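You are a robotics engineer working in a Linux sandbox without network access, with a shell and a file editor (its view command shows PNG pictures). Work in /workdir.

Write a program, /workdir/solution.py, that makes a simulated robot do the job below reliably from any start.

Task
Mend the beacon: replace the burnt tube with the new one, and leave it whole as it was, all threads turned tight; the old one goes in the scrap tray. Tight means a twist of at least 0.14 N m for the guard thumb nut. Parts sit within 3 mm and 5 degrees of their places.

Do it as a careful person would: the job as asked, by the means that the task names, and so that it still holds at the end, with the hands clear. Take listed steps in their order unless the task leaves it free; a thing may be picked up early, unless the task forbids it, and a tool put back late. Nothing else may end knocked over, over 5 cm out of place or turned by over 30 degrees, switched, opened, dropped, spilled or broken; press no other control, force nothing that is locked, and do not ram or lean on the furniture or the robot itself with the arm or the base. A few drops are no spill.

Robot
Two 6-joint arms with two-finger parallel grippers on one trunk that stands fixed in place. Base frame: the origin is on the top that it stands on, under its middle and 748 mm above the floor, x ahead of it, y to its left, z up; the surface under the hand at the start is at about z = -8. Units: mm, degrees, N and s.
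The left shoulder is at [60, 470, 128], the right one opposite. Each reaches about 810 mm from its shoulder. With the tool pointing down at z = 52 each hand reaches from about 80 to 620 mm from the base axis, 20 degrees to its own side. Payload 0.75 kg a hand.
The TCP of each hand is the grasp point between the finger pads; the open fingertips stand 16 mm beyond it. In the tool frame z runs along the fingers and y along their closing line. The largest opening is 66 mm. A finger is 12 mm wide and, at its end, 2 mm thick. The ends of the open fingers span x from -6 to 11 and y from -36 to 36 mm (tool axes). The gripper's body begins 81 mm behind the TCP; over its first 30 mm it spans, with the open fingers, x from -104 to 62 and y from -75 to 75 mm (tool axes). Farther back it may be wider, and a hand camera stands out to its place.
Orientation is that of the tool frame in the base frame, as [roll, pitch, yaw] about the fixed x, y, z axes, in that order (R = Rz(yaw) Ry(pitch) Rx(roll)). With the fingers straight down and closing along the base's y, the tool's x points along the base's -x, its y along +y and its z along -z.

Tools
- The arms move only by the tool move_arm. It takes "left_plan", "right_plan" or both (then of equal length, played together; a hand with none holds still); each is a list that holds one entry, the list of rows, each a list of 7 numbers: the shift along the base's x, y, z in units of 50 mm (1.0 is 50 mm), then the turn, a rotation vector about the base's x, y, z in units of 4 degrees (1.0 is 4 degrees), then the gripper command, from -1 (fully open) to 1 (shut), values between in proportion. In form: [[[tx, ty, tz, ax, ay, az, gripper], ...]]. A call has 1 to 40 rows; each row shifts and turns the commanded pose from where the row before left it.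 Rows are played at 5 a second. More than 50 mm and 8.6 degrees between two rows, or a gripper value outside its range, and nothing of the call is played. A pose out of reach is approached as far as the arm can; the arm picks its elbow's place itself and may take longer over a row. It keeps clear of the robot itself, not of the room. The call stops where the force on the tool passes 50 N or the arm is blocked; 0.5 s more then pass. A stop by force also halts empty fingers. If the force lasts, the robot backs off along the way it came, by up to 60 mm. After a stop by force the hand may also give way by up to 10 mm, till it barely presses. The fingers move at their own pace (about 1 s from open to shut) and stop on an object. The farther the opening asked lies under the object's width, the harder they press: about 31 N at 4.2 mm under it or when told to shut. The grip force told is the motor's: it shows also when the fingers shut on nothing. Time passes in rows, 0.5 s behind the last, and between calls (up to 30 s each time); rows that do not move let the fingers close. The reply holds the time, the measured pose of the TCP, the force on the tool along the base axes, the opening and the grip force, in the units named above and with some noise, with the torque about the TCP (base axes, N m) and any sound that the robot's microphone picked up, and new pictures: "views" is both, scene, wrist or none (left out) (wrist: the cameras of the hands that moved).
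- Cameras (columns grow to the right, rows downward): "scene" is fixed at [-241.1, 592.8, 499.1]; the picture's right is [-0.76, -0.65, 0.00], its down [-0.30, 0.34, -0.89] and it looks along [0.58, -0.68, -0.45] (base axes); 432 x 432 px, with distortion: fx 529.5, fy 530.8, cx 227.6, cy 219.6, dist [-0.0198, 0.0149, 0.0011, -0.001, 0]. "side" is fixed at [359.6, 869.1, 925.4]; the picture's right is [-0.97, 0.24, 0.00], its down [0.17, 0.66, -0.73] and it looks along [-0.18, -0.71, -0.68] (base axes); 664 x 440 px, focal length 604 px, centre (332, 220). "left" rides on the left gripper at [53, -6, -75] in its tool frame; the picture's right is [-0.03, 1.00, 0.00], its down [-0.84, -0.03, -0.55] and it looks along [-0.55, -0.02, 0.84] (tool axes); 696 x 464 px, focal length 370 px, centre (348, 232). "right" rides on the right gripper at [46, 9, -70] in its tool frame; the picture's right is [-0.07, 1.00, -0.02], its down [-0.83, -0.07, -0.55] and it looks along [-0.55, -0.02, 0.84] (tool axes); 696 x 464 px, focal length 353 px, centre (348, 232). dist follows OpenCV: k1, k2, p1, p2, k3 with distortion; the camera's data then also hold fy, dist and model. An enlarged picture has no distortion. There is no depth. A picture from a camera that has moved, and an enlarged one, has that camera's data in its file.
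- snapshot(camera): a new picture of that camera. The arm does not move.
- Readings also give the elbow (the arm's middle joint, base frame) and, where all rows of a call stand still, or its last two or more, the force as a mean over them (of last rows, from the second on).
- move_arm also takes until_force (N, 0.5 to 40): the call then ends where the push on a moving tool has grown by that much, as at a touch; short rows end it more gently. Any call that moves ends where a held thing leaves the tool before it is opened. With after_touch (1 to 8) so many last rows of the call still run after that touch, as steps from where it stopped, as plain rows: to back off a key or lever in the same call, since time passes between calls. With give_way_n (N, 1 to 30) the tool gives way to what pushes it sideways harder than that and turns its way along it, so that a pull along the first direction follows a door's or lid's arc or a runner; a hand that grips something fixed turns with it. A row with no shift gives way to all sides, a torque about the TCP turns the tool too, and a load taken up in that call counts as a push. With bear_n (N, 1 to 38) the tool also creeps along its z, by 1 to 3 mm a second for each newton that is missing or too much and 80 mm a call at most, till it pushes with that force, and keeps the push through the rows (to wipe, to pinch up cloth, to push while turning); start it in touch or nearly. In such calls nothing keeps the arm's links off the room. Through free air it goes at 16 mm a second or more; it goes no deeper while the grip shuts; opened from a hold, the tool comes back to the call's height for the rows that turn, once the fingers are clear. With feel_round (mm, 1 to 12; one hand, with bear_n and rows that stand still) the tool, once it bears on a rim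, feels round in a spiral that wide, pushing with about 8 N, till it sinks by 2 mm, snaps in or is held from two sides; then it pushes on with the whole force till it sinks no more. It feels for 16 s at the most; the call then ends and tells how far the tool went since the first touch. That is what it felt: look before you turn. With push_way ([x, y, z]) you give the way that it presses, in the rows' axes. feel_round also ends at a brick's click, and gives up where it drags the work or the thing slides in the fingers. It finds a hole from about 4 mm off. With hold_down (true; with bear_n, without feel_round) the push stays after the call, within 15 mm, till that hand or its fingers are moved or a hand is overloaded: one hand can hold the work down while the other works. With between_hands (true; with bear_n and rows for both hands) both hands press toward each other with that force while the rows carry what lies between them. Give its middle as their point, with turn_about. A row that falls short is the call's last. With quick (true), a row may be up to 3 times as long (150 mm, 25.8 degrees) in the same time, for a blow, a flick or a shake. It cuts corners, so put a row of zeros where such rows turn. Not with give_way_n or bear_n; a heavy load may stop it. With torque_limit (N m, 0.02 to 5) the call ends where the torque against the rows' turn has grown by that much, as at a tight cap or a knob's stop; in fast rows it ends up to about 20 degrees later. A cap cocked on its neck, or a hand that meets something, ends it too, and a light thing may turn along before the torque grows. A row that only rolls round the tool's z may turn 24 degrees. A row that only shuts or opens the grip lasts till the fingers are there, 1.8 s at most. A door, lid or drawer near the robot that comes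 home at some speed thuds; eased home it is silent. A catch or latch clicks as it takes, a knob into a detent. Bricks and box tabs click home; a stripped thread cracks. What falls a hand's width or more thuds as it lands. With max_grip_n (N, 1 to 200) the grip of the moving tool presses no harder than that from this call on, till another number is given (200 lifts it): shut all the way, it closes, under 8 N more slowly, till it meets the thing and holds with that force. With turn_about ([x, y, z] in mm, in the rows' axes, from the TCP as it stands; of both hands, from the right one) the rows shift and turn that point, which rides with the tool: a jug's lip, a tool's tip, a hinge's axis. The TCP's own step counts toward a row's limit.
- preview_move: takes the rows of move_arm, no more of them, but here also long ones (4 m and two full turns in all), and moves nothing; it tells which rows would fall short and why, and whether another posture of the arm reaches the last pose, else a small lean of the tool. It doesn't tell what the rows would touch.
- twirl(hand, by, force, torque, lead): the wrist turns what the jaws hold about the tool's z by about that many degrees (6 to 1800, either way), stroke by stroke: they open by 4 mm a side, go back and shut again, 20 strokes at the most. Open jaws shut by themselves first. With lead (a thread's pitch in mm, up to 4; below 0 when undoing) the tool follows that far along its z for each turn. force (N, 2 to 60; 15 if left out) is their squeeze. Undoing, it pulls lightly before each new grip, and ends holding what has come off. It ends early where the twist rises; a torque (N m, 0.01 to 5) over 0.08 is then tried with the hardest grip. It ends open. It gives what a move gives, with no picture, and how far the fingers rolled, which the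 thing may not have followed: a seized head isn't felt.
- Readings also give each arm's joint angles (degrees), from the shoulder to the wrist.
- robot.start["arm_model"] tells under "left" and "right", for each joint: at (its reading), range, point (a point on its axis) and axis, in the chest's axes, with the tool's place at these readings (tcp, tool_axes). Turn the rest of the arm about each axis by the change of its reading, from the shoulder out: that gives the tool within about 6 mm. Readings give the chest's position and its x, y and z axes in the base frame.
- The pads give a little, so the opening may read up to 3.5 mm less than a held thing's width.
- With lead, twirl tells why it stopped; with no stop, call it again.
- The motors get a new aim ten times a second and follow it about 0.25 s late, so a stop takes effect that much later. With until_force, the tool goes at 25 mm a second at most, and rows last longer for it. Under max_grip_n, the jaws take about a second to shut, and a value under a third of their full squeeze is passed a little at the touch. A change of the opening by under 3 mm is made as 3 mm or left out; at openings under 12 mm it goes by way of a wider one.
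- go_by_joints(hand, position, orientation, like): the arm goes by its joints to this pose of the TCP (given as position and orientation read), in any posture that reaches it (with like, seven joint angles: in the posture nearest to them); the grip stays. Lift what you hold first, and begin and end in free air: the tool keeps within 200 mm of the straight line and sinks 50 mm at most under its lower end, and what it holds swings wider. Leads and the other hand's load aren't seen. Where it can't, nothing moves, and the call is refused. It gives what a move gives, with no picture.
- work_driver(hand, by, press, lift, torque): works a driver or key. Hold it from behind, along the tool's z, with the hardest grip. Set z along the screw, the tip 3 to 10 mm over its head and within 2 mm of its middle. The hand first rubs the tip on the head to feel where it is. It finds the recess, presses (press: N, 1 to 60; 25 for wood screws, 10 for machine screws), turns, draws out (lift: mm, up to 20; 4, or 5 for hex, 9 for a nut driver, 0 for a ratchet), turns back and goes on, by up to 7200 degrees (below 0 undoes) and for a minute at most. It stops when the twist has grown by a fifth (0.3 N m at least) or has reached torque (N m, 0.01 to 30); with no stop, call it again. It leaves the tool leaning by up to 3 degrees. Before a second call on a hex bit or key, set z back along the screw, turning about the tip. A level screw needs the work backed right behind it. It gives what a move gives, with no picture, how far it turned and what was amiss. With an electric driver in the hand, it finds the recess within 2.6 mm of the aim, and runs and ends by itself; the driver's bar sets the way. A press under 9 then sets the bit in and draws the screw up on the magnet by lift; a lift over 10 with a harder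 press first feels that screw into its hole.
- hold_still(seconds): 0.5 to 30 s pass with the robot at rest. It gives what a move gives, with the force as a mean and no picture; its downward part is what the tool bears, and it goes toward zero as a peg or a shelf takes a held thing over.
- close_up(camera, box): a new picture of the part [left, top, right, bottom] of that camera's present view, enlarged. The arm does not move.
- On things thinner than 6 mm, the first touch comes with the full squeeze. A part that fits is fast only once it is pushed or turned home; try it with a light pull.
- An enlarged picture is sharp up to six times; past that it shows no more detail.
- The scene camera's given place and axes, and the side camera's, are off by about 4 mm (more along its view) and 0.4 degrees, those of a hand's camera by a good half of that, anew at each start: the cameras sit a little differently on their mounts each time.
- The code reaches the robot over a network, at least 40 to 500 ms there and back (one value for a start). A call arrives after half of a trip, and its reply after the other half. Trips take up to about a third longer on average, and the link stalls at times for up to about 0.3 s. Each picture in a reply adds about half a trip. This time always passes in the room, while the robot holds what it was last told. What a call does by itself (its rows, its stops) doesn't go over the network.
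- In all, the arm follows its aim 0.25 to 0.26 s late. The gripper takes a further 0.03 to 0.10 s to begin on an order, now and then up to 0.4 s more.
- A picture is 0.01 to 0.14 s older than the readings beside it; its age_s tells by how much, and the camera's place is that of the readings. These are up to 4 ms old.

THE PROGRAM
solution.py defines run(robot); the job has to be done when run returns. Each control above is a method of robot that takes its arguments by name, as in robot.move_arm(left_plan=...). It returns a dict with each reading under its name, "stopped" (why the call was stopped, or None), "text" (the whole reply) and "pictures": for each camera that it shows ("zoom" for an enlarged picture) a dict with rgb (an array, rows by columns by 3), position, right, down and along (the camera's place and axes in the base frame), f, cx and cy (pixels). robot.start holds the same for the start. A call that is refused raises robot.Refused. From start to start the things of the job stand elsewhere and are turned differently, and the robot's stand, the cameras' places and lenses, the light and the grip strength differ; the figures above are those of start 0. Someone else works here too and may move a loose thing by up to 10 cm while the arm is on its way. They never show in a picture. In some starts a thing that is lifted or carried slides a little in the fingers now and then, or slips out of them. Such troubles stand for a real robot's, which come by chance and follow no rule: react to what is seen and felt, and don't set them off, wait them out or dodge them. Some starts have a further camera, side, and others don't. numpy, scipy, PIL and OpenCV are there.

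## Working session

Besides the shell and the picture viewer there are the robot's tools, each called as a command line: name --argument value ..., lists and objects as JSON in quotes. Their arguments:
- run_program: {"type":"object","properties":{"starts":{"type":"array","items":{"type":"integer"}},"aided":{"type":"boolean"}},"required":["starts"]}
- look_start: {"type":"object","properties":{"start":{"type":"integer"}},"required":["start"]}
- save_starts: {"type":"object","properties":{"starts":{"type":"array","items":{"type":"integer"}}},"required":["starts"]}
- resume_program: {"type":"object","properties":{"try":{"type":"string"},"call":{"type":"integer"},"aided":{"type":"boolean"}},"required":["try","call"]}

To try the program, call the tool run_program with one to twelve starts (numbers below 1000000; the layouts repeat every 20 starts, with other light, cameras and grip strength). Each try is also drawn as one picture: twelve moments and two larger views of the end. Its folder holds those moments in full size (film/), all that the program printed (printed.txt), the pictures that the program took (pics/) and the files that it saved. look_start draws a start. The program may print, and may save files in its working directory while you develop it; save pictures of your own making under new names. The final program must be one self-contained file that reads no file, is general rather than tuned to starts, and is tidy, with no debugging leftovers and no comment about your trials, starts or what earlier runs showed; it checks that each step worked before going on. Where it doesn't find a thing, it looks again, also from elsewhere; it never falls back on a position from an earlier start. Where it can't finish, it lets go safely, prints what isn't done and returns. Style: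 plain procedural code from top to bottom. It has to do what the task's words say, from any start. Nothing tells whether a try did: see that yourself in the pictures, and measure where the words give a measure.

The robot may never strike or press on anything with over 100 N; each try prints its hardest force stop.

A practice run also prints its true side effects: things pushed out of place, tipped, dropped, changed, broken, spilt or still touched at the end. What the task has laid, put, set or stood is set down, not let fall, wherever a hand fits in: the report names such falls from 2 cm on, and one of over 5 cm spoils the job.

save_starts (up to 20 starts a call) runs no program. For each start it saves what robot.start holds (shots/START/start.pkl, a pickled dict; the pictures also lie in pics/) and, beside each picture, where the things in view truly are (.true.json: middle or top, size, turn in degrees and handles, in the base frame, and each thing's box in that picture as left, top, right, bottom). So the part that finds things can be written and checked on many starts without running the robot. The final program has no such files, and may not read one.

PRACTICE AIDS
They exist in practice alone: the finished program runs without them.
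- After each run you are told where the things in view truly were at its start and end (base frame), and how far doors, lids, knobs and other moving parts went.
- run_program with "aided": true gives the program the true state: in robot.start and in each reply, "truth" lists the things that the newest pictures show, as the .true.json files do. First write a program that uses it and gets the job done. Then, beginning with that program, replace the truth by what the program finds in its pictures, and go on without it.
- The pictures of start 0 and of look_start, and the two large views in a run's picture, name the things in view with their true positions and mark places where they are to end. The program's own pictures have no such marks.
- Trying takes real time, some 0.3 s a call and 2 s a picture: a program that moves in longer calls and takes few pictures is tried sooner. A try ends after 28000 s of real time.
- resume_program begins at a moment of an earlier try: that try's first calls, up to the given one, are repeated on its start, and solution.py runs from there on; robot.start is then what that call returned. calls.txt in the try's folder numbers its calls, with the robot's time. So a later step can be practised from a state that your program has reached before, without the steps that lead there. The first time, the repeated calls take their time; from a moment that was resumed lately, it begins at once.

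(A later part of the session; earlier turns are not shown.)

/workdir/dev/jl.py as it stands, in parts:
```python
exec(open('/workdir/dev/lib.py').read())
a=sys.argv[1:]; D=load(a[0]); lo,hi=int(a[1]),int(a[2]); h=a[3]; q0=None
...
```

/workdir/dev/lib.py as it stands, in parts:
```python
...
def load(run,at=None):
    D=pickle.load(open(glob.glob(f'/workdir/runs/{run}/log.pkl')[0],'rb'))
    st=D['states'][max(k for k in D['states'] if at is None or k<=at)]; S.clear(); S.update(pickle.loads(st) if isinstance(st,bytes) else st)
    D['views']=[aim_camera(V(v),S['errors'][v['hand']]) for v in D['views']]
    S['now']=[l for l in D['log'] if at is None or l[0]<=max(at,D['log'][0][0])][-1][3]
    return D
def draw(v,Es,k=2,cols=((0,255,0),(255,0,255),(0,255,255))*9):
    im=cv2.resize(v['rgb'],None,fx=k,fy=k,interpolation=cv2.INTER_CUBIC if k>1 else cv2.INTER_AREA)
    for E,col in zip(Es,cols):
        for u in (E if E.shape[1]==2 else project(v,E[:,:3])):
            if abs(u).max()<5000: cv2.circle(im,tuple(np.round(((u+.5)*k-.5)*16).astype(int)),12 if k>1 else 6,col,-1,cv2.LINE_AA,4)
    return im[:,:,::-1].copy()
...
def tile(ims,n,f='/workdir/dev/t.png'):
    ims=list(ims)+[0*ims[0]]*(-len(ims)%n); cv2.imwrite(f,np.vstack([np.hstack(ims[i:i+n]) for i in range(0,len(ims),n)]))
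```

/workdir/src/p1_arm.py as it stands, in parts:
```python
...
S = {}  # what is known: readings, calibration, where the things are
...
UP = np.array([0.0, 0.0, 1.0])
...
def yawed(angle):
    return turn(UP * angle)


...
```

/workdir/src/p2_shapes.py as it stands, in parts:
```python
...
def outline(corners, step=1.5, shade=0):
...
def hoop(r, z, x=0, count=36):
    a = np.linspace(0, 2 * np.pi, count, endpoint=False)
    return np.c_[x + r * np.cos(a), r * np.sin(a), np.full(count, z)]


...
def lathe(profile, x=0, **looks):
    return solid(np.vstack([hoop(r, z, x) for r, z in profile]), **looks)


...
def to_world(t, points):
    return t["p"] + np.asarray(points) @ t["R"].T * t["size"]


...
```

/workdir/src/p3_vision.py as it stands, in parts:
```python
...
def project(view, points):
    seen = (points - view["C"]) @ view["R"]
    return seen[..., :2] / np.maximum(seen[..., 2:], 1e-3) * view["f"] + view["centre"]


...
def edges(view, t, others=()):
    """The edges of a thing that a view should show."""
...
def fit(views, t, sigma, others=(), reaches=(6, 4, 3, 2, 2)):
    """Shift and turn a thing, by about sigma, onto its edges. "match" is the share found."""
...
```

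View /workdir/dev/t.png

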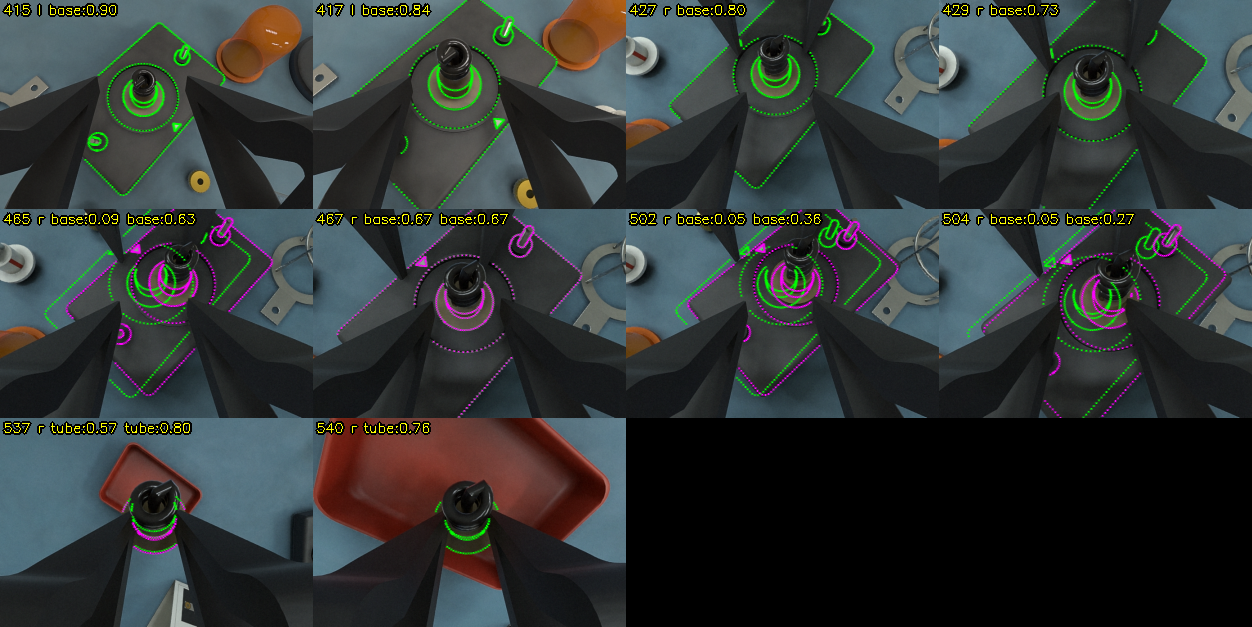

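```bash
cd /workdir; python - <<'EOF'
exec(open('/workdir/dev/lib.py').read())
D=load('030_start5',1100); print(S['size'],S['level'])
ims=[]
for v in D['views']:
    if v['n'] in (1030,1032,1052,1070,1100,1203,1205,1214,1256,1548):
        S.update(D['states'][v['n']]); x=60 if v['n']<1200 else -60
        b=S['base']; p=to_world(b,[x,0,0]); p[2]=S['level']; out=b['R'][:,0]*np.sign(x); lat=np.cross(UP,out)
        true=np.array([230.9,26.1,0]) if x>0 else np.array([316.4,102.7,0])
        res=[]
        tab=outline([[-20,10.72,7.39],[-20,-10.72,7.39],[11.66,-10.72,7.39],[11.66,10.72,7.39]],1); tab=tab[tab[:,0]>-19.9]
        for name,shape in (('stud',([lathe([(2.88,7.4),(2.88,20.4),(1.89,21.7)],step=.5)],[])),('top',([],[outline(hoop(1.89,21.7),.4)])),('tab',([],[tab]))):
            t=fit([v],dict(b,p=p,R=b['R']@yawed(0 if x>0 else 180),shape=shape),[2,2,0,0,0,1],[],reaches=(5,4,3,2,2))
            res.append('%s %.1f %.1f m%.2f'%(name,(t['p']-true)@out,(t['p']-true)@lat,t['match']))
            if name=='stud' and v['n'] in(1030,1032,1203,1205):
                c=project(v,to_world(t,[0,0,14])).astype(int); ims.append(draw(v,[edges(v,t)],5)[c[1]*5-150:c[1]*5+150,c[0]*5-130:c[0]*5+130])
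        print(v['n'],'base %.1f %.1f'%((p-true)@out,(p-true)@lat),res)
tile(ims,4)
EOF
```

```text
0.9915184158680401 24.167975896045508
1030 base 1.4 1.1 ['stud 1.4 0.8 m0.85', 'top 0.7 0.9 m0.41', 'tab 0.7 1.2 m1.00']
1032 base 1.7 0.6 ['stud 1.1 0.6 m0.84', 'top 1.3 0.4 m0.23', 'tab 0.5 1.1 m1.00']
1052 base 1.5 0.4 ['stud 0.9 0.4 m0.90', 'top 0.7 -0.1 m0.49', 'tab 0.2 0.8 m0.99']
1070 base 1.4 0.5 ['stud 0.8 0.5 m0.88', 'top 0.6 0.6 m0.50', 'tab 0.2 0.9 m1.00']
1100 base 1.5 0.7 ['stud 0.7 0.7 m0.88', 'top 0.4 0.2 m0.45', 'tab 0.1 1.1 m0.99']
1203 base 1.4 -0.9 ['stud 0.7 -0.8 m0.93', 'top 0.9 -0.8 m0.75', 'tab 1.5 -1.6 m0.98']
1205 base 1.4 -0.9 ['stud 0.7 -0.3 m0.90', 'top 0.2 -0.2 m0.75', 'tab 1.1 -1.3 m0.95']
1214 base -0.1 -0.9 ['stud 0.5 -0.0 m0.91', 'top -0.1 0.0 m0.75', 'tab 0.5 -0.9 m0.85']
1256 base 0.8 -0.8 ['stud 0.9 0.1 m0.90', 'top 0.4 0.1 m0.75', 'tab 1.3 -1.0 m0.95']
1548 base 1.2 0.0 ['stud 0.8 -0.3 m0.90', 'top 0.3 -0.2 m0.75', 'tab 1.3 -1.3 m0.98']
```

View /workdir/dev/t.png

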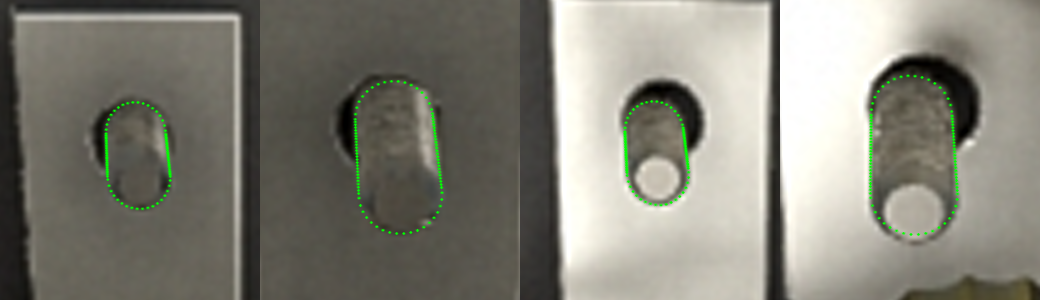

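```bash
cd /workdir && ls src dev && wc -l src/* && cat src/p1*
```

```text
dev:
a.py
bt.py
build.py
cmd.py
e_survey.py
ed.py
ex16.py
exp.py
fake.py
fing.py
ft.py
geo.py
jl.py
kin.py
kin2.py
lay.py
lg.py
lib.py
lib0.py
m0.png
m1.png
mont.py
motion.py
nutT.py
ov.py
rect.py
sag.py
sag2.py
sfm.py
sfm16.pkl
sfm2.pkl
stiff.py
t.png
t1.py
t2.png
t2.py
t3.py
t4.py
t5.py
tile.py
trace.txt
undef.py
vision.py
wrap.py

src:
p1_arm.py
p2_shapes.py
p3_vision.py
p4_table.py
p5_parts.py
p6_nuts.py
p7_tube.py
p8_run.py
  317 src/p1_arm.py
  127 src/p2_shapes.py
  218 src/p3_vision.py
  230 src/p4_table.py
  475 src/p5_parts.py
  180 src/p6_nuts.py
  266 src/p7_tube.py
   62 src/p8_run.py
 1875 total
"""Mend the beacon: take it apart, change the tube and put it together again.

Lengths are in mm, angles in degrees. A pose is a point p and a rotation R.
Things are measured by fitting their outlines to the hand cameras' pictures.
"""
import cv2
import numpy as np
from scipy import ndimage
from scipy.spatial import ConvexHull
from scipy.spatial.transform import Rotation

S = {}  # what is known: readings, calibration, where the things are
HANDS = ("left", "right")
UP = np.array([0.0, 0.0, 1.0])


class Slipped(Exception):
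    """A part has slipped out of the fingers."""


# ---------------------------------------------------------------- geometry

def norm(v):
    return np.linalg.norm(v, axis=-1)


def unit(v):
    return v / np.maximum(1e-9, norm(v))[..., None]


def turn(vector):
    return cv2.Rodrigues(np.radians(np.array(vector, float)))[0]


def turn_vector(R):
    return Rotation.from_matrix(R).as_rotvec(degrees=True)


def yawed(angle):
    return turn(UP * angle)


def heading(v):
    return np.degrees(np.arctan2(v[1], v[0]))


def tilt(R):
    return np.degrees(np.arccos(np.clip(R[2, 2], -1, 1)))


def wrap(angle):
    return (angle + 180) % 360 - 180


def leaning(angle, towards):
    """The turn that tips an upright thing's top towards a heading."""
    return turn(yawed(towards)[:, 1] * angle)


def down(yaw, lean=0):
    """Fingers down, the camera towards yaw, the hand leaning to the camera's side."""
    return yawed(yaw) @ turn([0, lean, 0]) @ np.diag([1.0, -1.0, -1.0])


# -------------------------------------------------------------------- arms

SHOULDER = {"left": np.array([60.0, 470, 128]), "right": np.array([60.0, -470, 128])}
UPPER_ARM, FOREARM, WRIST_TO_TCP = 305.9, 300.0, 199.75
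JOINT_LOW = {"left": [-150, -20, 26, -130, 20, -167],
             "right": [-150, -3, 26, -130, 20, -167]}  # a wall stands behind the right arm
JOINT_HIGH = [150, 77, 158, 130, 120, 167]
PLAY = np.outer([-1, 1], [0.25, 0.55, 0.38, 0.12, 0.12, 0.25])  # leads that overcome friction
SAG = np.array([0, 2.2, 1.7, 1.7, 1.7, 0]) / 1000  # degrees per mm of lever
STIFFNESS = np.array([0.75, 4.2, 2.6, 0.2, 0.65, 0.2])  # N m per degree
DROOP = np.array([0, 0, 0, 0.55, 0.2, 0])
TIP = np.array([3.3, 0, 16])  # midway between the fingertips, tool frame


def chain(hand, q):
    """The tool's pose at the joint angles q, with each joint's axis and pivot."""
    waist = yawed(q[0])
    upper = waist @ turn([0, q[1], 0])
    fore = upper @ turn([0, q[2], 0])
    rolled = fore @ yawed(q[3])
    R = rolled @ turn([0, q[4], 0]) @ yawed(q[5])
    elbow = SHOULDER[hand] + upper[:, 2] * UPPER_ARM
    wrist = elbow + fore[:, 2] * FOREARM
    axes = np.array([UP, waist[:, 1], waist[:, 1], fore[:, 2], rolled[:, 1], R[:, 2]])
    pivots = np.array([SHOULDER[hand], SHOULDER[hand], elbow, wrist, wrist, wrist])
    return wrist + R[:, 2] * WRIST_TO_TCP, R, axes, pivots


def solve(hand, p, R):
    """The joint angles that give a pose."""
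    w = p - R[:, 2] * WRIST_TO_TCP - SHOULDER[hand]
    cosine = (w @ w - UPPER_ARM ** 2 - FOREARM ** 2) / (2 * UPPER_ARM * FOREARM)
    bend = np.arccos(np.clip(cosine, -1, 1))
    lift = heading([w[2], norm(w[:2])]) - heading(
        [UPPER_ARM + FOREARM * np.cos(bend), FOREARM * np.sin(bend)])
    M = (yawed(heading(w)) @ turn([0, lift + np.degrees(bend), 0])).T @ R
    return np.array([heading(w), lift, np.degrees(bend), heading(M[:, 2]), tilt(M),
                     heading([-M[2, 0], M[2, 1]])])


def read_pose(hand):
    R = Rotation.from_euler("xyz", S["now"][hand + "_orientation"], degrees=True)
    return np.array(S["now"][hand + "_position"], float), R.as_matrix()


def droop(hand, q):
    """How far the hand's weight bends the wrist beyond what its motors read."""
    _, R, axes, _ = chain(hand, q)
    return DROOP * (axes[:, 1] * R[0, 2] - axes[:, 0] * R[1, 2])


def sag(hand, q):
    """How far the motors have to aim beyond q to bear the arm's weight."""
    p, _, axes, pivots = chain(hand, q)
    return SAG * np.cross(axes, p - pivots)[:, 2]


def corrected(hand, read, errors):
    """The true pose for a read one.

    errors: six joint offsets, the arm's shift, the camera's shift and its turn.
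    """
    q = solve(hand, *read)
    p, R = chain(hand, q + errors[:6] + droop(hand, q))[:2]
    return p + errors[6:9], R


def pose(hand):
    return corrected(hand, read_pose(hand), S["errors"][hand])


def joints(hand):
    return solve(hand, *read_pose(hand))


def joints_for(hand, p, R):
    errors = S["errors"][hand]
    q = solve(hand, p - errors[6:9], R) - errors[:6]
    return q - droop(hand, q)


def overreach(hand, p, R):
    """The vector by which a pose is too far from the shoulder."""
    wrist = p - R[:, 2] * WRIST_TO_TCP - SHOULDER[hand]
    return unit(wrist) * max(0, norm(wrist) - 597)


def strain(hand, p, R):
    """How far a pose lies outside the arm's easy reach; 0 inside it."""
    q = joints_for(hand, p, R)
    arm = np.linspace(SHOULDER[hand], p - R[:, 2] * WRIST_TO_TCP, 25)
    by_mast = max(0, 78 - norm(arm[:, :2] - [-10, 0]).min())
    return abs(q - np.clip(q, JOINT_LOW[hand], JOINT_HIGH)).sum() + norm(overreach(hand, p, R)) + by_mast


def opening(hand):
    return S["now"][hand + "_width"]


def call(control, **arguments):
    reply = getattr(S["robot"], control)(**arguments)
    S["now"] = {**S["now"], **reply}
    S["heard"] += str(reply.get("heard", ""))
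    return reply


def row(hand, shift=(0, 0, 0), rotation=(0, 0, 0), width=None):
    width = S["width"][hand] if width is None else width
    return np.r_[np.divide(shift, 50), np.divide(rotation, 4), np.clip(1 - width / 33, -1, 1)].tolist()


def lead_of(hand):
    """How far each motor aims beyond what bears the arm's weight."""
    q = joints(hand)
    return wrap(solve(hand, *S["aim"][hand]) - q - sag(hand, q))


def aim_with(hand, lead):
    q = joints(hand)
    return chain(hand, q + sag(hand, q) + lead)[:2]


def mend_aim(hand, lead):
    """With nothing in the way a motor leads by no more than its friction; the rest is an error of tracking."""
    bounds = S["play"][hand]
    drift = bounds.mean(0) - np.clip(bounds.mean(0), -0.25, 0.25)
    S["aim"][hand], S["play"][hand] = aim_with(hand, np.clip(lead, *bounds) - drift), bounds - drift


def play(hand, rows, **options):
    """Play rows and keep track of the motors' aim; tell why the rows were stopped, or None."""
    for i in range(0, len(rows), 40):
        reply = call("move_arm", **{hand + "_plan": [rows[i:i + 40]]}, **options)
        p, R = S["aim"][hand]
        for played in np.array(rows[i:i + 40]):
            p, R = p + 50 * played[:3], turn(4 * played[3:6]) @ R
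        stopped = reply["stopped"] or "out of reach" * ("out of reach" in reply["text"])
        S["aim"][hand] = p, R
        if stopped:  # the motors now aim at where the arm is
            mend_aim(hand, S["play"][hand].mean(0))
        watch_hold(hand)
        if stopped:
            return stopped
    return None


def grip(hand, width, force=200):
    S["width"][hand] = min(width, 66)
    play(hand, [row(hand)] * 2, max_grip_n=force)


def plan_rows(hand, goal, step, push=0):
    """Rows that lead straight to the joint angles goal, and the lead against friction at their end.

    push: how much farther the motors are to aim in order to bear on something.
    """
    start, bounds = joints(hand), S["play"][hand]
    first, last = chain(hand, start)[0], chain(hand, goal)[0]
    excess = lead_of(hand)
    pushed = excess - np.clip(excess, *bounds)
    span = max(norm(last - first), norm(chain(hand, goal + push)[0] - chain(hand, start + pushed)[0]))
    count = int(span / step) + 1
    while True:
        rows, (p, R), q, lead = [], S["aim"][hand], start, excess - pushed
        for share in np.arange(1, count + 1) / count:
            next_q = solve(hand, first + (last - first) * share, chain(hand, start + (goal - start) * share)[1])
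            q, lead = next_q, np.clip(lead + 12 * wrap(next_q - q), *bounds)
            aim = chain(hand, q + sag(hand, q) + lead + pushed + (push - pushed) * share)
            rows.append(row(hand, aim[0] - p, turn_vector(aim[1] @ R.T)))
            p, R = aim[:2]
        sizes = np.maximum(norm(np.array(rows)[:, :3]) / 0.98, norm(np.array(rows)[:, 3:6]) / 2.1)
        if sizes.max() < 1 or count > 200:
            return rows + [row(hand)] * int(sizes[-1] > 0.3), lead
        count = max(count + 1, int(count * np.median(sizes)))


def move(hand, p, R, step=30):
    """One straight move; how it falls short teaches the friction in each joint."""
    goal = joints_for(hand, p - overreach(hand, p, R), R)
    rows, lead = plan_rows(hand, goal, step)
    stopped = play(hand, rows)
    if not stopped:
        used = S["play"][hand] == lead
        learnt = S["play"][hand] + (used + 0.4 * used[::-1]) * wrap(goal - joints(hand))
        low, high = np.clip(learnt, PLAY - PLAY[1] - 0.5, PLAY + PLAY[1] + 0.5)
        S["play"][hand] = np.array([np.minimum(low, high - 0.05), np.maximum(high, low + 0.05)])
    return stopped


def working_point(hand):
    """The point of the tool frame that has to be exact: the fingertips or the foot of their load."""
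    return S["held"][hand]["p"] if hand in S["held"] else TIP


def miss(hand, p, R):
    at, now_R = pose(hand)
    return at - p + (now_R - R) @ working_point(hand)


def by_wrist(hand, p, R, most=2, way=UP):
    """The pose, tipped a little so that the wrist alone makes up for a small sideways miss."""
    (at, now_R), point, wrist = pose(hand), working_point(hand), -UP * WRIST_TO_TCP
    aside = at - p + (now_R - R) @ wrist
    aside -= way * (aside @ way)
    lever = R @ (wrist - point)
    tipped = turn(np.degrees(np.cross(lever, aside * (norm(aside) < most))) / (lever @ lever)) @ R
    return p + (R - tipped) @ point, tipped


def settle(hand, p, R, within=0.6, tries=6):
    """Move until the hand rests sideways within a tolerance of a pose."""
    for _ in range(tries):
        off = miss(hand, p, R)
        level = abs(off[2]) < max(1.5, 2.5 * within)
        if level and norm(off[:2]) < within and norm(turn_vector(R @ pose(hand)[1].T)) < 1.2:
            return
        move(hand, *by_wrist(hand, p + UP * off[2] * level, R))


def lower(hand, p, R, step=5, way=-UP):
    """Creep along a line to p. Tell how far short the hand stayed on meeting something."""
    short, stalls, free = -miss(hand, p, R) @ way, 0, S["play"][hand]
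    while short > 0.6 and stalls < 2:
        stride = min(step, short)
        move(hand, *by_wrist(hand, p - way * (short - stride), R, 5, way))
        left = -miss(hand, p, R) @ way
        stalls = stalls + 1 if short - left < 0.25 * stride else 0
        if short - left > 0.8 * stride:
            free = S["play"][hand]
        short = left
    S["play"][hand] = free
    return short


def press(hand, p, R, force, point=TIP):
    """Keep a pose against something while a point of the tool bears on it with a force."""
    goal = joints_for(hand, p, R)
    at, now_R, axes, pivots = chain(hand, goal)
    push = np.cross(axes, at + now_R @ point - pivots) @ force / 1000 / STIFFNESS
    return play(hand, plan_rows(hand, goal, 6, push)[0] + [row(hand)])


def ease(hand):
    """Take back the push that the motors have built up."""
    (p, R), (slack_p, slack_R) = S["aim"][hand], aim_with(hand, S["play"][hand].mean(0))
    shift, rotation = slack_p - p, turn_vector(slack_R @ R.T)
    count = int(norm(shift) / 10 + norm(rotation) / 5) + 1
    play(hand, [row(hand, shift / count, rotation / count)] * count)


def rise(hand, by, step=30):
    p, R = pose(hand)
    move(hand, p + UP * by, R, step)
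```

```bash
cd /workdir && cat src/p2* src/p3*
```

```text
# ------------------------------------------------------------------ shapes
# A shape is a list of convex solids and a list of creases. An edge is a row:
# point, direction, shade (1: lighter inside, -1: darker inside, 0: either).

def outline(corners, step=1.5, shade=0):
    corners = np.array(corners, float)
    sides = np.roll(corners, -1, axis=0) - corners
    run = np.r_[0, np.cumsum(norm(sides))]
    at = np.arange(step / 2, run[-1], step)
    i = np.searchsorted(run, at) - 1
    along = unit(sides[i])
    return np.c_[corners[i] + along * (at - run[i])[:, None], along, np.full(len(at), shade)]


def hoop(r, z, x=0, count=36):
    a = np.linspace(0, 2 * np.pi, count, endpoint=False)
    return np.c_[x + r * np.cos(a), r * np.sin(a), np.full(count, z)]


def circle(r, z, x=0, shade=0):
    return outline(hoop(r, z, x, 90), np.clip(r / 10, 1.2, 3), shade)


def solid(points, shade=0, step=1.5, seen=True, opaque=True):
    points = np.array(points, float)
    planes = np.unique(ConvexHull(points).equations.round(3), axis=0)
    return dict(points=points, planes=planes, shade=shade, step=step, seen=seen, opaque=opaque)


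def lathe(profile, x=0, **looks):
    return solid(np.vstack([hoop(r, z, x) for r, z in profile]), **looks)


def box(xs, ys, zs):
    return np.array([[x, y, z] for x in xs for y in ys for z in zs], float)


def slab(x, y, r, profile):
    """A block with round corners, given by how far its side steps in at each height."""
    corners = box((r - x, x - r), (r - y, y - r), (0,))
    return solid([c + point for c in corners for inset, z in profile
                  for point in hoop(r - inset, z, count=16) if (point * c > -1).all()], step=2.5)


STUDS = (60, -60)
#GEO
GEO=dict(L=79.68,W=50.58,H=29.16,r=5.82,rt=4.75,ib=0.07,sr=2.88,st=1.89,sz=21.7,br=7.69,bz=4.92,ri=34.41,rz=3.84,ay0=39.57,ay1=45.93,ax=4.62,fr=19.84,fz=3.1,tr=11.84,tz=19.01,gb=19.6,gr=20.13,gz=11.35,gi=12.26,gt=15.0,lb=22.7,lr=23.15,lz=56.5,lt=20.57,lh=60.15,df=32.89,dz=4.73,dr=27.14,d1=62.56,d2r=23.19,d2=70,d3r=8,d3=74.5,nr=10.36,nz=2.48,nh=13.3,ni=3.22,go=38.95,gn=28.32,gh=2.39,tw=10.72,tl=71.66,hr=3.4,kr=11.35,k0=76.43,k1=92.41)
def make_shapes(g):
    g=type('g',(),g)
    rim, tabs = circle(g.go, g.gh), outline([[g.tl,g.tw,g.gh],[-g.tl,g.tw,g.gh],[-g.tl,-g.tw,g.gh],[g.tl,-g.tw,g.gh]],2)
    return {
    "base": ([slab(g.L, g.W, g.r, [(g.rt, 0), (.3*g.rt, -.3*g.rt), (0, -g.rt), (g.ib, 3-g.H), (g.ib+.9, .9-g.H)])]
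             + [lathe([(g.sr, g.bz), (g.sr, g.sz - 1.3), (g.st, g.sz)], x, shade=1) for x in STUDS]
             + [lathe([(g.br, 0), (g.br, g.bz)], x, shade=-1) for x in STUDS],
             [circle(g.ri, g.rz, shade=-1), outline([[0, -g.ay0, 0], [-g.ax, -g.ay1, 0], [g.ax, -g.ay1, 0]], 1, 1)]),
    "tube": ([lathe([(g.fr, 0), (g.fr, g.fz)]), lathe([(g.tr, g.fz), (g.tr, g.tz - .8), (g.tr - .8, g.tz)]),
              lathe([(5, 19), (9.5, 26), (9.5, 47), (3, 50)], seen=False)], [circle(g.tr - .4, g.tz - .4)]),
    "ring": ([lathe([(g.gb, 0), (g.gr, g.gz), (g.gi, g.gt)])], [circle(g.gr, g.gz), circle(g.gi, g.gt)]),
    "lens": ([lathe([(g.lb, 0), (g.lr, 5), (g.lr, g.lz), (g.lt, g.lh)])], []),
    "dome": ([lathe([(g.df, g.dz - .1), (g.df, g.dz)]), lathe([(g.dr, g.dz), (g.dr, g.d1), (g.d2r, g.d2), (g.d3r, g.d3)])], []),
    "guard": ([lathe([(g.kr, g.k0), (g.kr, g.k1 - 1), (g.kr - 1, g.k1)]),
               lathe([(35, 3), (35, 70), (20, 80)], seen=False, opaque=False), lathe([(g.go, 0), (g.go, g.gh)], seen=False),
               solid(box((-g.tl, g.tl), (-g.tw, g.tw), (0, g.gh)), seen=False)],
              [rim[abs(rim[:, 1]) > 9.3], tabs[abs(tabs[:, 0]) > 38], circle(g.gn, g.gh), circle(g.hr, g.gh, 60), circle(g.hr, g.gh, -60), circle(g.kr-.4, g.k1-.4)]),
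    "tray": ([solid(box((-75, 75), (-59, 59), (0, 39)))], []),
    "nut": ([lathe([(g.nr, g.nz), (g.nr, g.nh)], step=1)], [circle(g.nr, g.nh), circle(g.ni, g.nh)]),
    }
SHAPES = make_shapes(GEO)
#END
BLOCK = SHAPES["base"][0][0]
BASE_HEIGHT = 34
SEAT = {"tube": 0, "ring": 3.1, "lens": 0, "dome": 0, "guard": 5, "nut": 7.2}  # over the base's top
NOTHING = dict(p=np.zeros(3), R=np.eye(3), size=1, shape=([], []))
HAND_POINTS = np.vstack([  # the rail and the two camera brackets
    box((-19, 0, 19), np.linspace(-76, 76, 11), (-75,)),
    box((42, 62), (-15, 0, 15), (-72, -95)),
    box((-104, -80, -55), (-25, 0, 25), (-100, -125, -150))])


def finger_sections(width):
    """The corners of one finger at its tip, its middle and its root."""
    sections = (box((-1.7, 8.35), (0, 1.66), (16,)), box((-17.5, 17.7), (4.2, 21.3), (-30,)),
                box((-29, 29), (5, 28), (-40, -60)))
    return [corners + [0, width / 2 + 0.25, 0] for corners in sections]


def fingers(p, R, width):
    tip, middle, root = finger_sections(width)
    solids = [solid(np.vstack([middle, end]) * [1, side, 1], shade=-1, seen=end is tip)
              for side in (1, -1) for end in (tip, root)]
    return dict(p=p, R=R, size=1, shape=(solids, []))


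def thing(kind, p, R):
    return dict(kind=kind, p=np.array(p, float), R=R, size=S["size"], shape=SHAPES[kind])


def to_world(t, points):
    return t["p"] + np.asarray(points) @ t["R"].T * t["size"]


def to_local(t, points):
    return (points - t["p"]) @ t["R"] / t["size"]


def along_with(t, other, p, R):
    """The pose that is to another thing as (p, R) is to t."""
    return to_world(other, to_local(t, p)), other["R"] @ t["R"].T @ R


def seated(kind, x=0):
    """A part in its place on the base."""
    return thing(kind, to_world(S["base"], [x, 0, SEAT[kind]]), S["base"]["R"])


def assembly(parts):
    """The shape of the base with parts, given as (kind, x), in their places."""
    solids, creases = map(list, SHAPES["base"])
    for kind, x in parts:
        at = np.array([x, 0, SEAT[kind]])
        for s in SHAPES[kind][0]:
            planes = np.c_[s["planes"][:, :3], s["planes"] @ np.r_[-at, 1]]
            solids.append(dict(s, points=s["points"] + at, planes=planes))
        creases += [crease + np.r_[at, 0, 0, 0, 0] for crease in SHAPES[kind][1]]
    return solids, creases


# ---------------------------------------------------------------- pictures

def aim_camera(view, errors):
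    """Give a view the camera's true pose."""
    p, R = corrected(view["hand"], view["read"], errors)
    view["C"] = p + R @ (view["mount"][0] + errors[9:12])
    view["R"] = R @ turn(errors[12:15]) @ view["mount"][1]
    view["fingers"] = dict(view["fingers"], p=p, R=R)
    return view


def look(hand):
    picture = call("snapshot", camera=hand)["pictures"][hand]
    p, R = read_pose(hand)
    axes = np.array([picture["right"], picture["down"], picture["along"]]).T
    view = dict(hand=hand, read=(p, R), fingers=fingers(p, R, opening(hand)),
                mount=(R.T @ (picture["position"] - p), R.T @ Rotation.from_matrix(axes).as_matrix()),
                image=cv2.GaussianBlur(picture["rgb"].astype(np.float32), (0, 0), 0.8),
                f=picture["f"], centre=np.array([picture["cx"], picture["cy"]]) - 0.5)
    return aim_camera(view, S["errors"][hand])


def project(view, points):
    seen = (points - view["C"]) @ view["R"]
    return seen[..., :2] / np.maximum(seen[..., 2:], 1e-3) * view["f"] + view["centre"]


def at_height(view, pixel, z):
    ray = view["R"] @ np.r_[(pixel - view["centre"]) / view["f"], 1]
    return view["C"] + ray * (z - view["C"][2]) / ray[2]


def in_view(view, pixels):
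    return ((pixels > 2) & (pixels < np.array(view["image"].shape[1::-1]) - 3)).all(-1)


def sample(image, pixels):
    """The image's values at any array of pixels."""
    flat = np.zeros((pixels.size // 2048 + 1, 1024, 2), np.float32)
    flat.flat[:pixels.size] = pixels.clip(-9, 9999).ravel()
    values = cv2.remap(image, flat, None, cv2.INTER_LINEAR, borderMode=cv2.BORDER_REPLICATE)
    values = values.reshape((-1,) + image.shape[2:])[:pixels.size // 2]
    return values.reshape(pixels.shape[:-1] + image.shape[2:])


def hues(view):
    """Red over green and green over blue, as logarithms."""
    return -np.diff(np.log(cv2.GaussianBlur(view["image"], (0, 0), 1) + 8))


def bare_table(view):
    """1 where the picture has the table's colour."""
    if "table" not in view:
        alike = norm(hues(view) - S["table hue"][view["hand"]]) < 0.085
        light = view["image"].mean(-1)
        alike &= light > 45
        alike &= light > 0.5 * np.median(light[alike] if alike.any() else 0)
        view["table"] = cv2.medianBlur(alike.astype(np.uint8), 5).astype(np.float32)
    return view["table"]


def plain(view):
    """Where the picture is white or grey."""
    return norm(hues(view) - S["table hue"][view["hand"]] - [0.16, 0.14]) < 0.13


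def redness(view):
    hue = hues(view) - S["table hue"][view["hand"]]
    return np.float32((hue[..., 0] > 0.6) & (hue[..., 1] < 0.6))


def blobs(mask, least):
    """The pixels of each patch in a mask, the largest first."""
    count, labels, stats, _ = cv2.connectedComponentsWithStats(mask.astype(np.uint8))
    order = sorted(range(1, count), key=lambda i: -stats[i, cv2.CC_STAT_AREA])
    return [np.argwhere(labels == i)[:, ::-1] for i in order if stats[i, cv2.CC_STAT_AREA] > least]


# ---------------------------------------------------------- fitting shapes

def hidden(t, points, camera, margin):
    """Which points a thing hides from a camera."""
    points, camera = to_local(t, points), to_local(t, camera)
    result = np.zeros(len(points), bool)
    for s in t["shape"][0]:
        if s["opaque"]:
            a = points @ s["planes"][:, :3].T + s["planes"][:, 3] - margin
            b = s["planes"] @ np.r_[camera, 1] - margin
            crossing = a / np.where(abs(a - b) < 1e-9, 1e-9, a - b)
            enters = np.where(a > b, crossing, 0).max(1, initial=0)
            result |= enters < np.where(a <= b, crossing, 1).min(1, initial=1)
    return result


def edges(view, t, others=()):
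    """The edges of a thing that a view should show."""
    solids, creases = t["shape"]
    camera, found = to_local(t, view["C"]), list(creases)
    for s in solids:
        if s["seen"]:
            ahead = unit(s["points"].mean(0) - camera)
            across = unit(np.cross(ahead, [0.6, 0.1, 0.2]))
            seen = (s["points"] - camera) @ np.array([across, np.cross(ahead, across), ahead]).T
            flat = (1000 * seen[:, :2] / np.maximum(seen[:, 2:], 1)).astype(np.float32)
            rim = cv2.convexHull(flat, clockwise=True, returnPoints=False)[:, 0]
            found.append(outline(s["points"][rim], s["step"], s["shade"]))
    E = np.vstack(found)
    E = np.c_[to_world(t, E[:, :3]), E[:, 3:6] @ t["R"].T, E[:, 6]]
    E = E[~hidden(t, E[:, :3], view["C"], -0.3)]
    for other in others:
        E = E[~hidden(other, E[:, :3], view["C"], 0.7)]
    return E


def shown(view, t):
    """The share of a thing's edges that is in the picture and clear of the fingers."""
    pixels = project(view, edges(view, t, [view["fingers"]])[:, :3])
    return in_view(view, pixels).sum() / max(len(edges(view, t)), 1)


def edge_pixels(view, E):
    pixels = project(view, E[:, :3])
    along = unit(project(view, E[:, :3] + 0.2 * E[:, 3:6]) - pixels)
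    return pixels, along[:, ::-1] * [-1, 1]


def match_edges(view, E, reach):
    """For each edge point: itself, its pixel and normal, the way to the picture's edge, a weight."""
    E = E[in_view(view, project(view, E[:, :3]))]
    pixels, normals = edge_pixels(view, E)
    steps = np.arange(-reach - 1.5, reach + 1.6, 0.5)
    across = pixels[:, None] + steps[:, None] * normals[:, None]
    along = (normals[:, ::-1] * [1.5, -1.5])[:, None]
    profile = sum(sample(view["image"], across + k * along) for k in (-1, 0, 1)) / 3
    change = profile[:, 2:] - profile[:, :-2]
    slope, steps = norm(change), steps[2:-2]
    before, here, after = slope[:, :-2], slope[:, 1:-1], slope[:, 2:]
    peak = (here >= before) & (here > after) & (change[:, 1:-1].sum(-1) * E[:, 6:] <= 0)
    merit = peak * np.sqrt(np.clip(here - 3, 0, 40)) * np.exp(-(steps / reach) ** 2)
    best = np.arange(len(E)), merit.argmax(1)
    found = merit[best] > 0
    finer = 0.25 * (before - after)[best] / np.minimum((before - 2 * here + after)[best], -1e-6)
    weights = np.clip((here[best] - 3) / 6, 0, 1) * found
    return E[:, :3], pixels, normals, steps[best[1]] + finer * found, weights


def robust_step(J, misses, weights, spread, x, sigma):
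    """A least-squares step that discounts stray edges and keeps x within about sigma."""
    step = np.zeros(len(x))
    for _ in range(4):
        w = 0.3 * weights / (spread + (misses - J @ step) ** 2 / spread) ** 2
        step = np.linalg.solve(J.T @ (J * w[:, None]) + np.diag(1 / sigma ** 2),
                               J.T @ (w * misses) - x / sigma ** 2)
    return step


def moved(t, x):
    return dict(t, p=t["p"] + x[:3], R=turn(x[3:6]) @ t["R"])


def fit(views, t, sigma, others=(), reaches=(6, 4, 3, 2, 2)):
    """Shift and turn a thing, by about sigma, onto its edges. "match" is the share found."""
    sigma, x = np.maximum(sigma, 1e-3), np.zeros(6)
    for reach in reaches:
        now, rows = moved(t, x), []
        for view in views:
            E = edges(view, now, [*others, view["fingers"]])
            points, _, normals, misses, weights = match_edges(view, E, reach)
            seen = (points - view["C"]) @ view["R"]
            slope = np.c_[normals, -(normals * seen[:, :2]).sum(1) / seen[:, 2]]
            slope = slope * view["f"] / seen[:, 2:] @ view["R"].T
            rows.append(np.c_[slope, np.radians(np.cross(points - now["p"], slope)), misses, weights])
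        rows = np.vstack(rows)
        J, misses, weights = rows[:, :6], rows[:, 6], rows[:, 7]
        step = robust_step(J, misses, weights, reach / 2, x, sigma)
        x += step
    return dict(moved(t, x), match=weights @ (abs(misses - J @ step) < 1) / max(len(rows), 40))


def edge_field(view):
    """The direction of the edges round each pixel, as a doubled angle."""
    if "field" not in view:
        gx, gy = cv2.Sobel(view["image"], -1, 1, 0) / 8, cv2.Sobel(view["image"], -1, 0, 1) / 8
        xx, xy, yy = (gx * gx).sum(2), (gx * gy).sum(2), (gy * gy).sum(2)
        field = np.dstack([xx - yy, 2 * xy]) / (xx + yy + 30)[..., None]
        view["field"] = cv2.GaussianBlur(field, (0, 0), 1.5)
    return view["field"]


def search(view, guesses, span, sigma, others=(), tries=4):
    """Slide each guess over a span in x, y and z, and fit the likeliest places."""
    step = 3 * norm(guesses[0]["p"] - view["C"]) / view["f"]
    ticks = [np.arange(-int(s / step), int(s / step) + 1) * step for s in span]
    shifts = np.stack(np.meshgrid(*ticks), -1).reshape(-1, 3)
    likely = []
    for t in guesses:
        E = edges(view, t, others)
        E = E[::max(1, len(E) // 90)]
        nx, ny = edge_pixels(view, E)[1].T
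        pixels = project(view, E[:, :3] + shifts[:, None])
        agreement = (sample(edge_field(view), pixels) * np.c_[nx * nx - ny * ny, 2 * nx * ny]).sum(-1)
        score = (agreement * in_view(view, pixels)).sum(1) / max(len(E), 1)
        for _ in range(tries):
            best = shifts[score.argmax()]
            likely.append((score.max(), dict(t, p=t["p"] + best)))
            score[norm(shifts - best) < 2.5 * step] = -1
    likely.sort(key=lambda pair: -pair[0])
    return max((fit([view], t, sigma, others) for _, t in likely[:tries]), key=lambda t: t["match"])


def spun(t, angles):
    return [dict(t, R=yawed(angle) @ t["R"]) for angle in angles]


def raised(t, by):
    return dict(t, p=t["p"] + UP * by)
```

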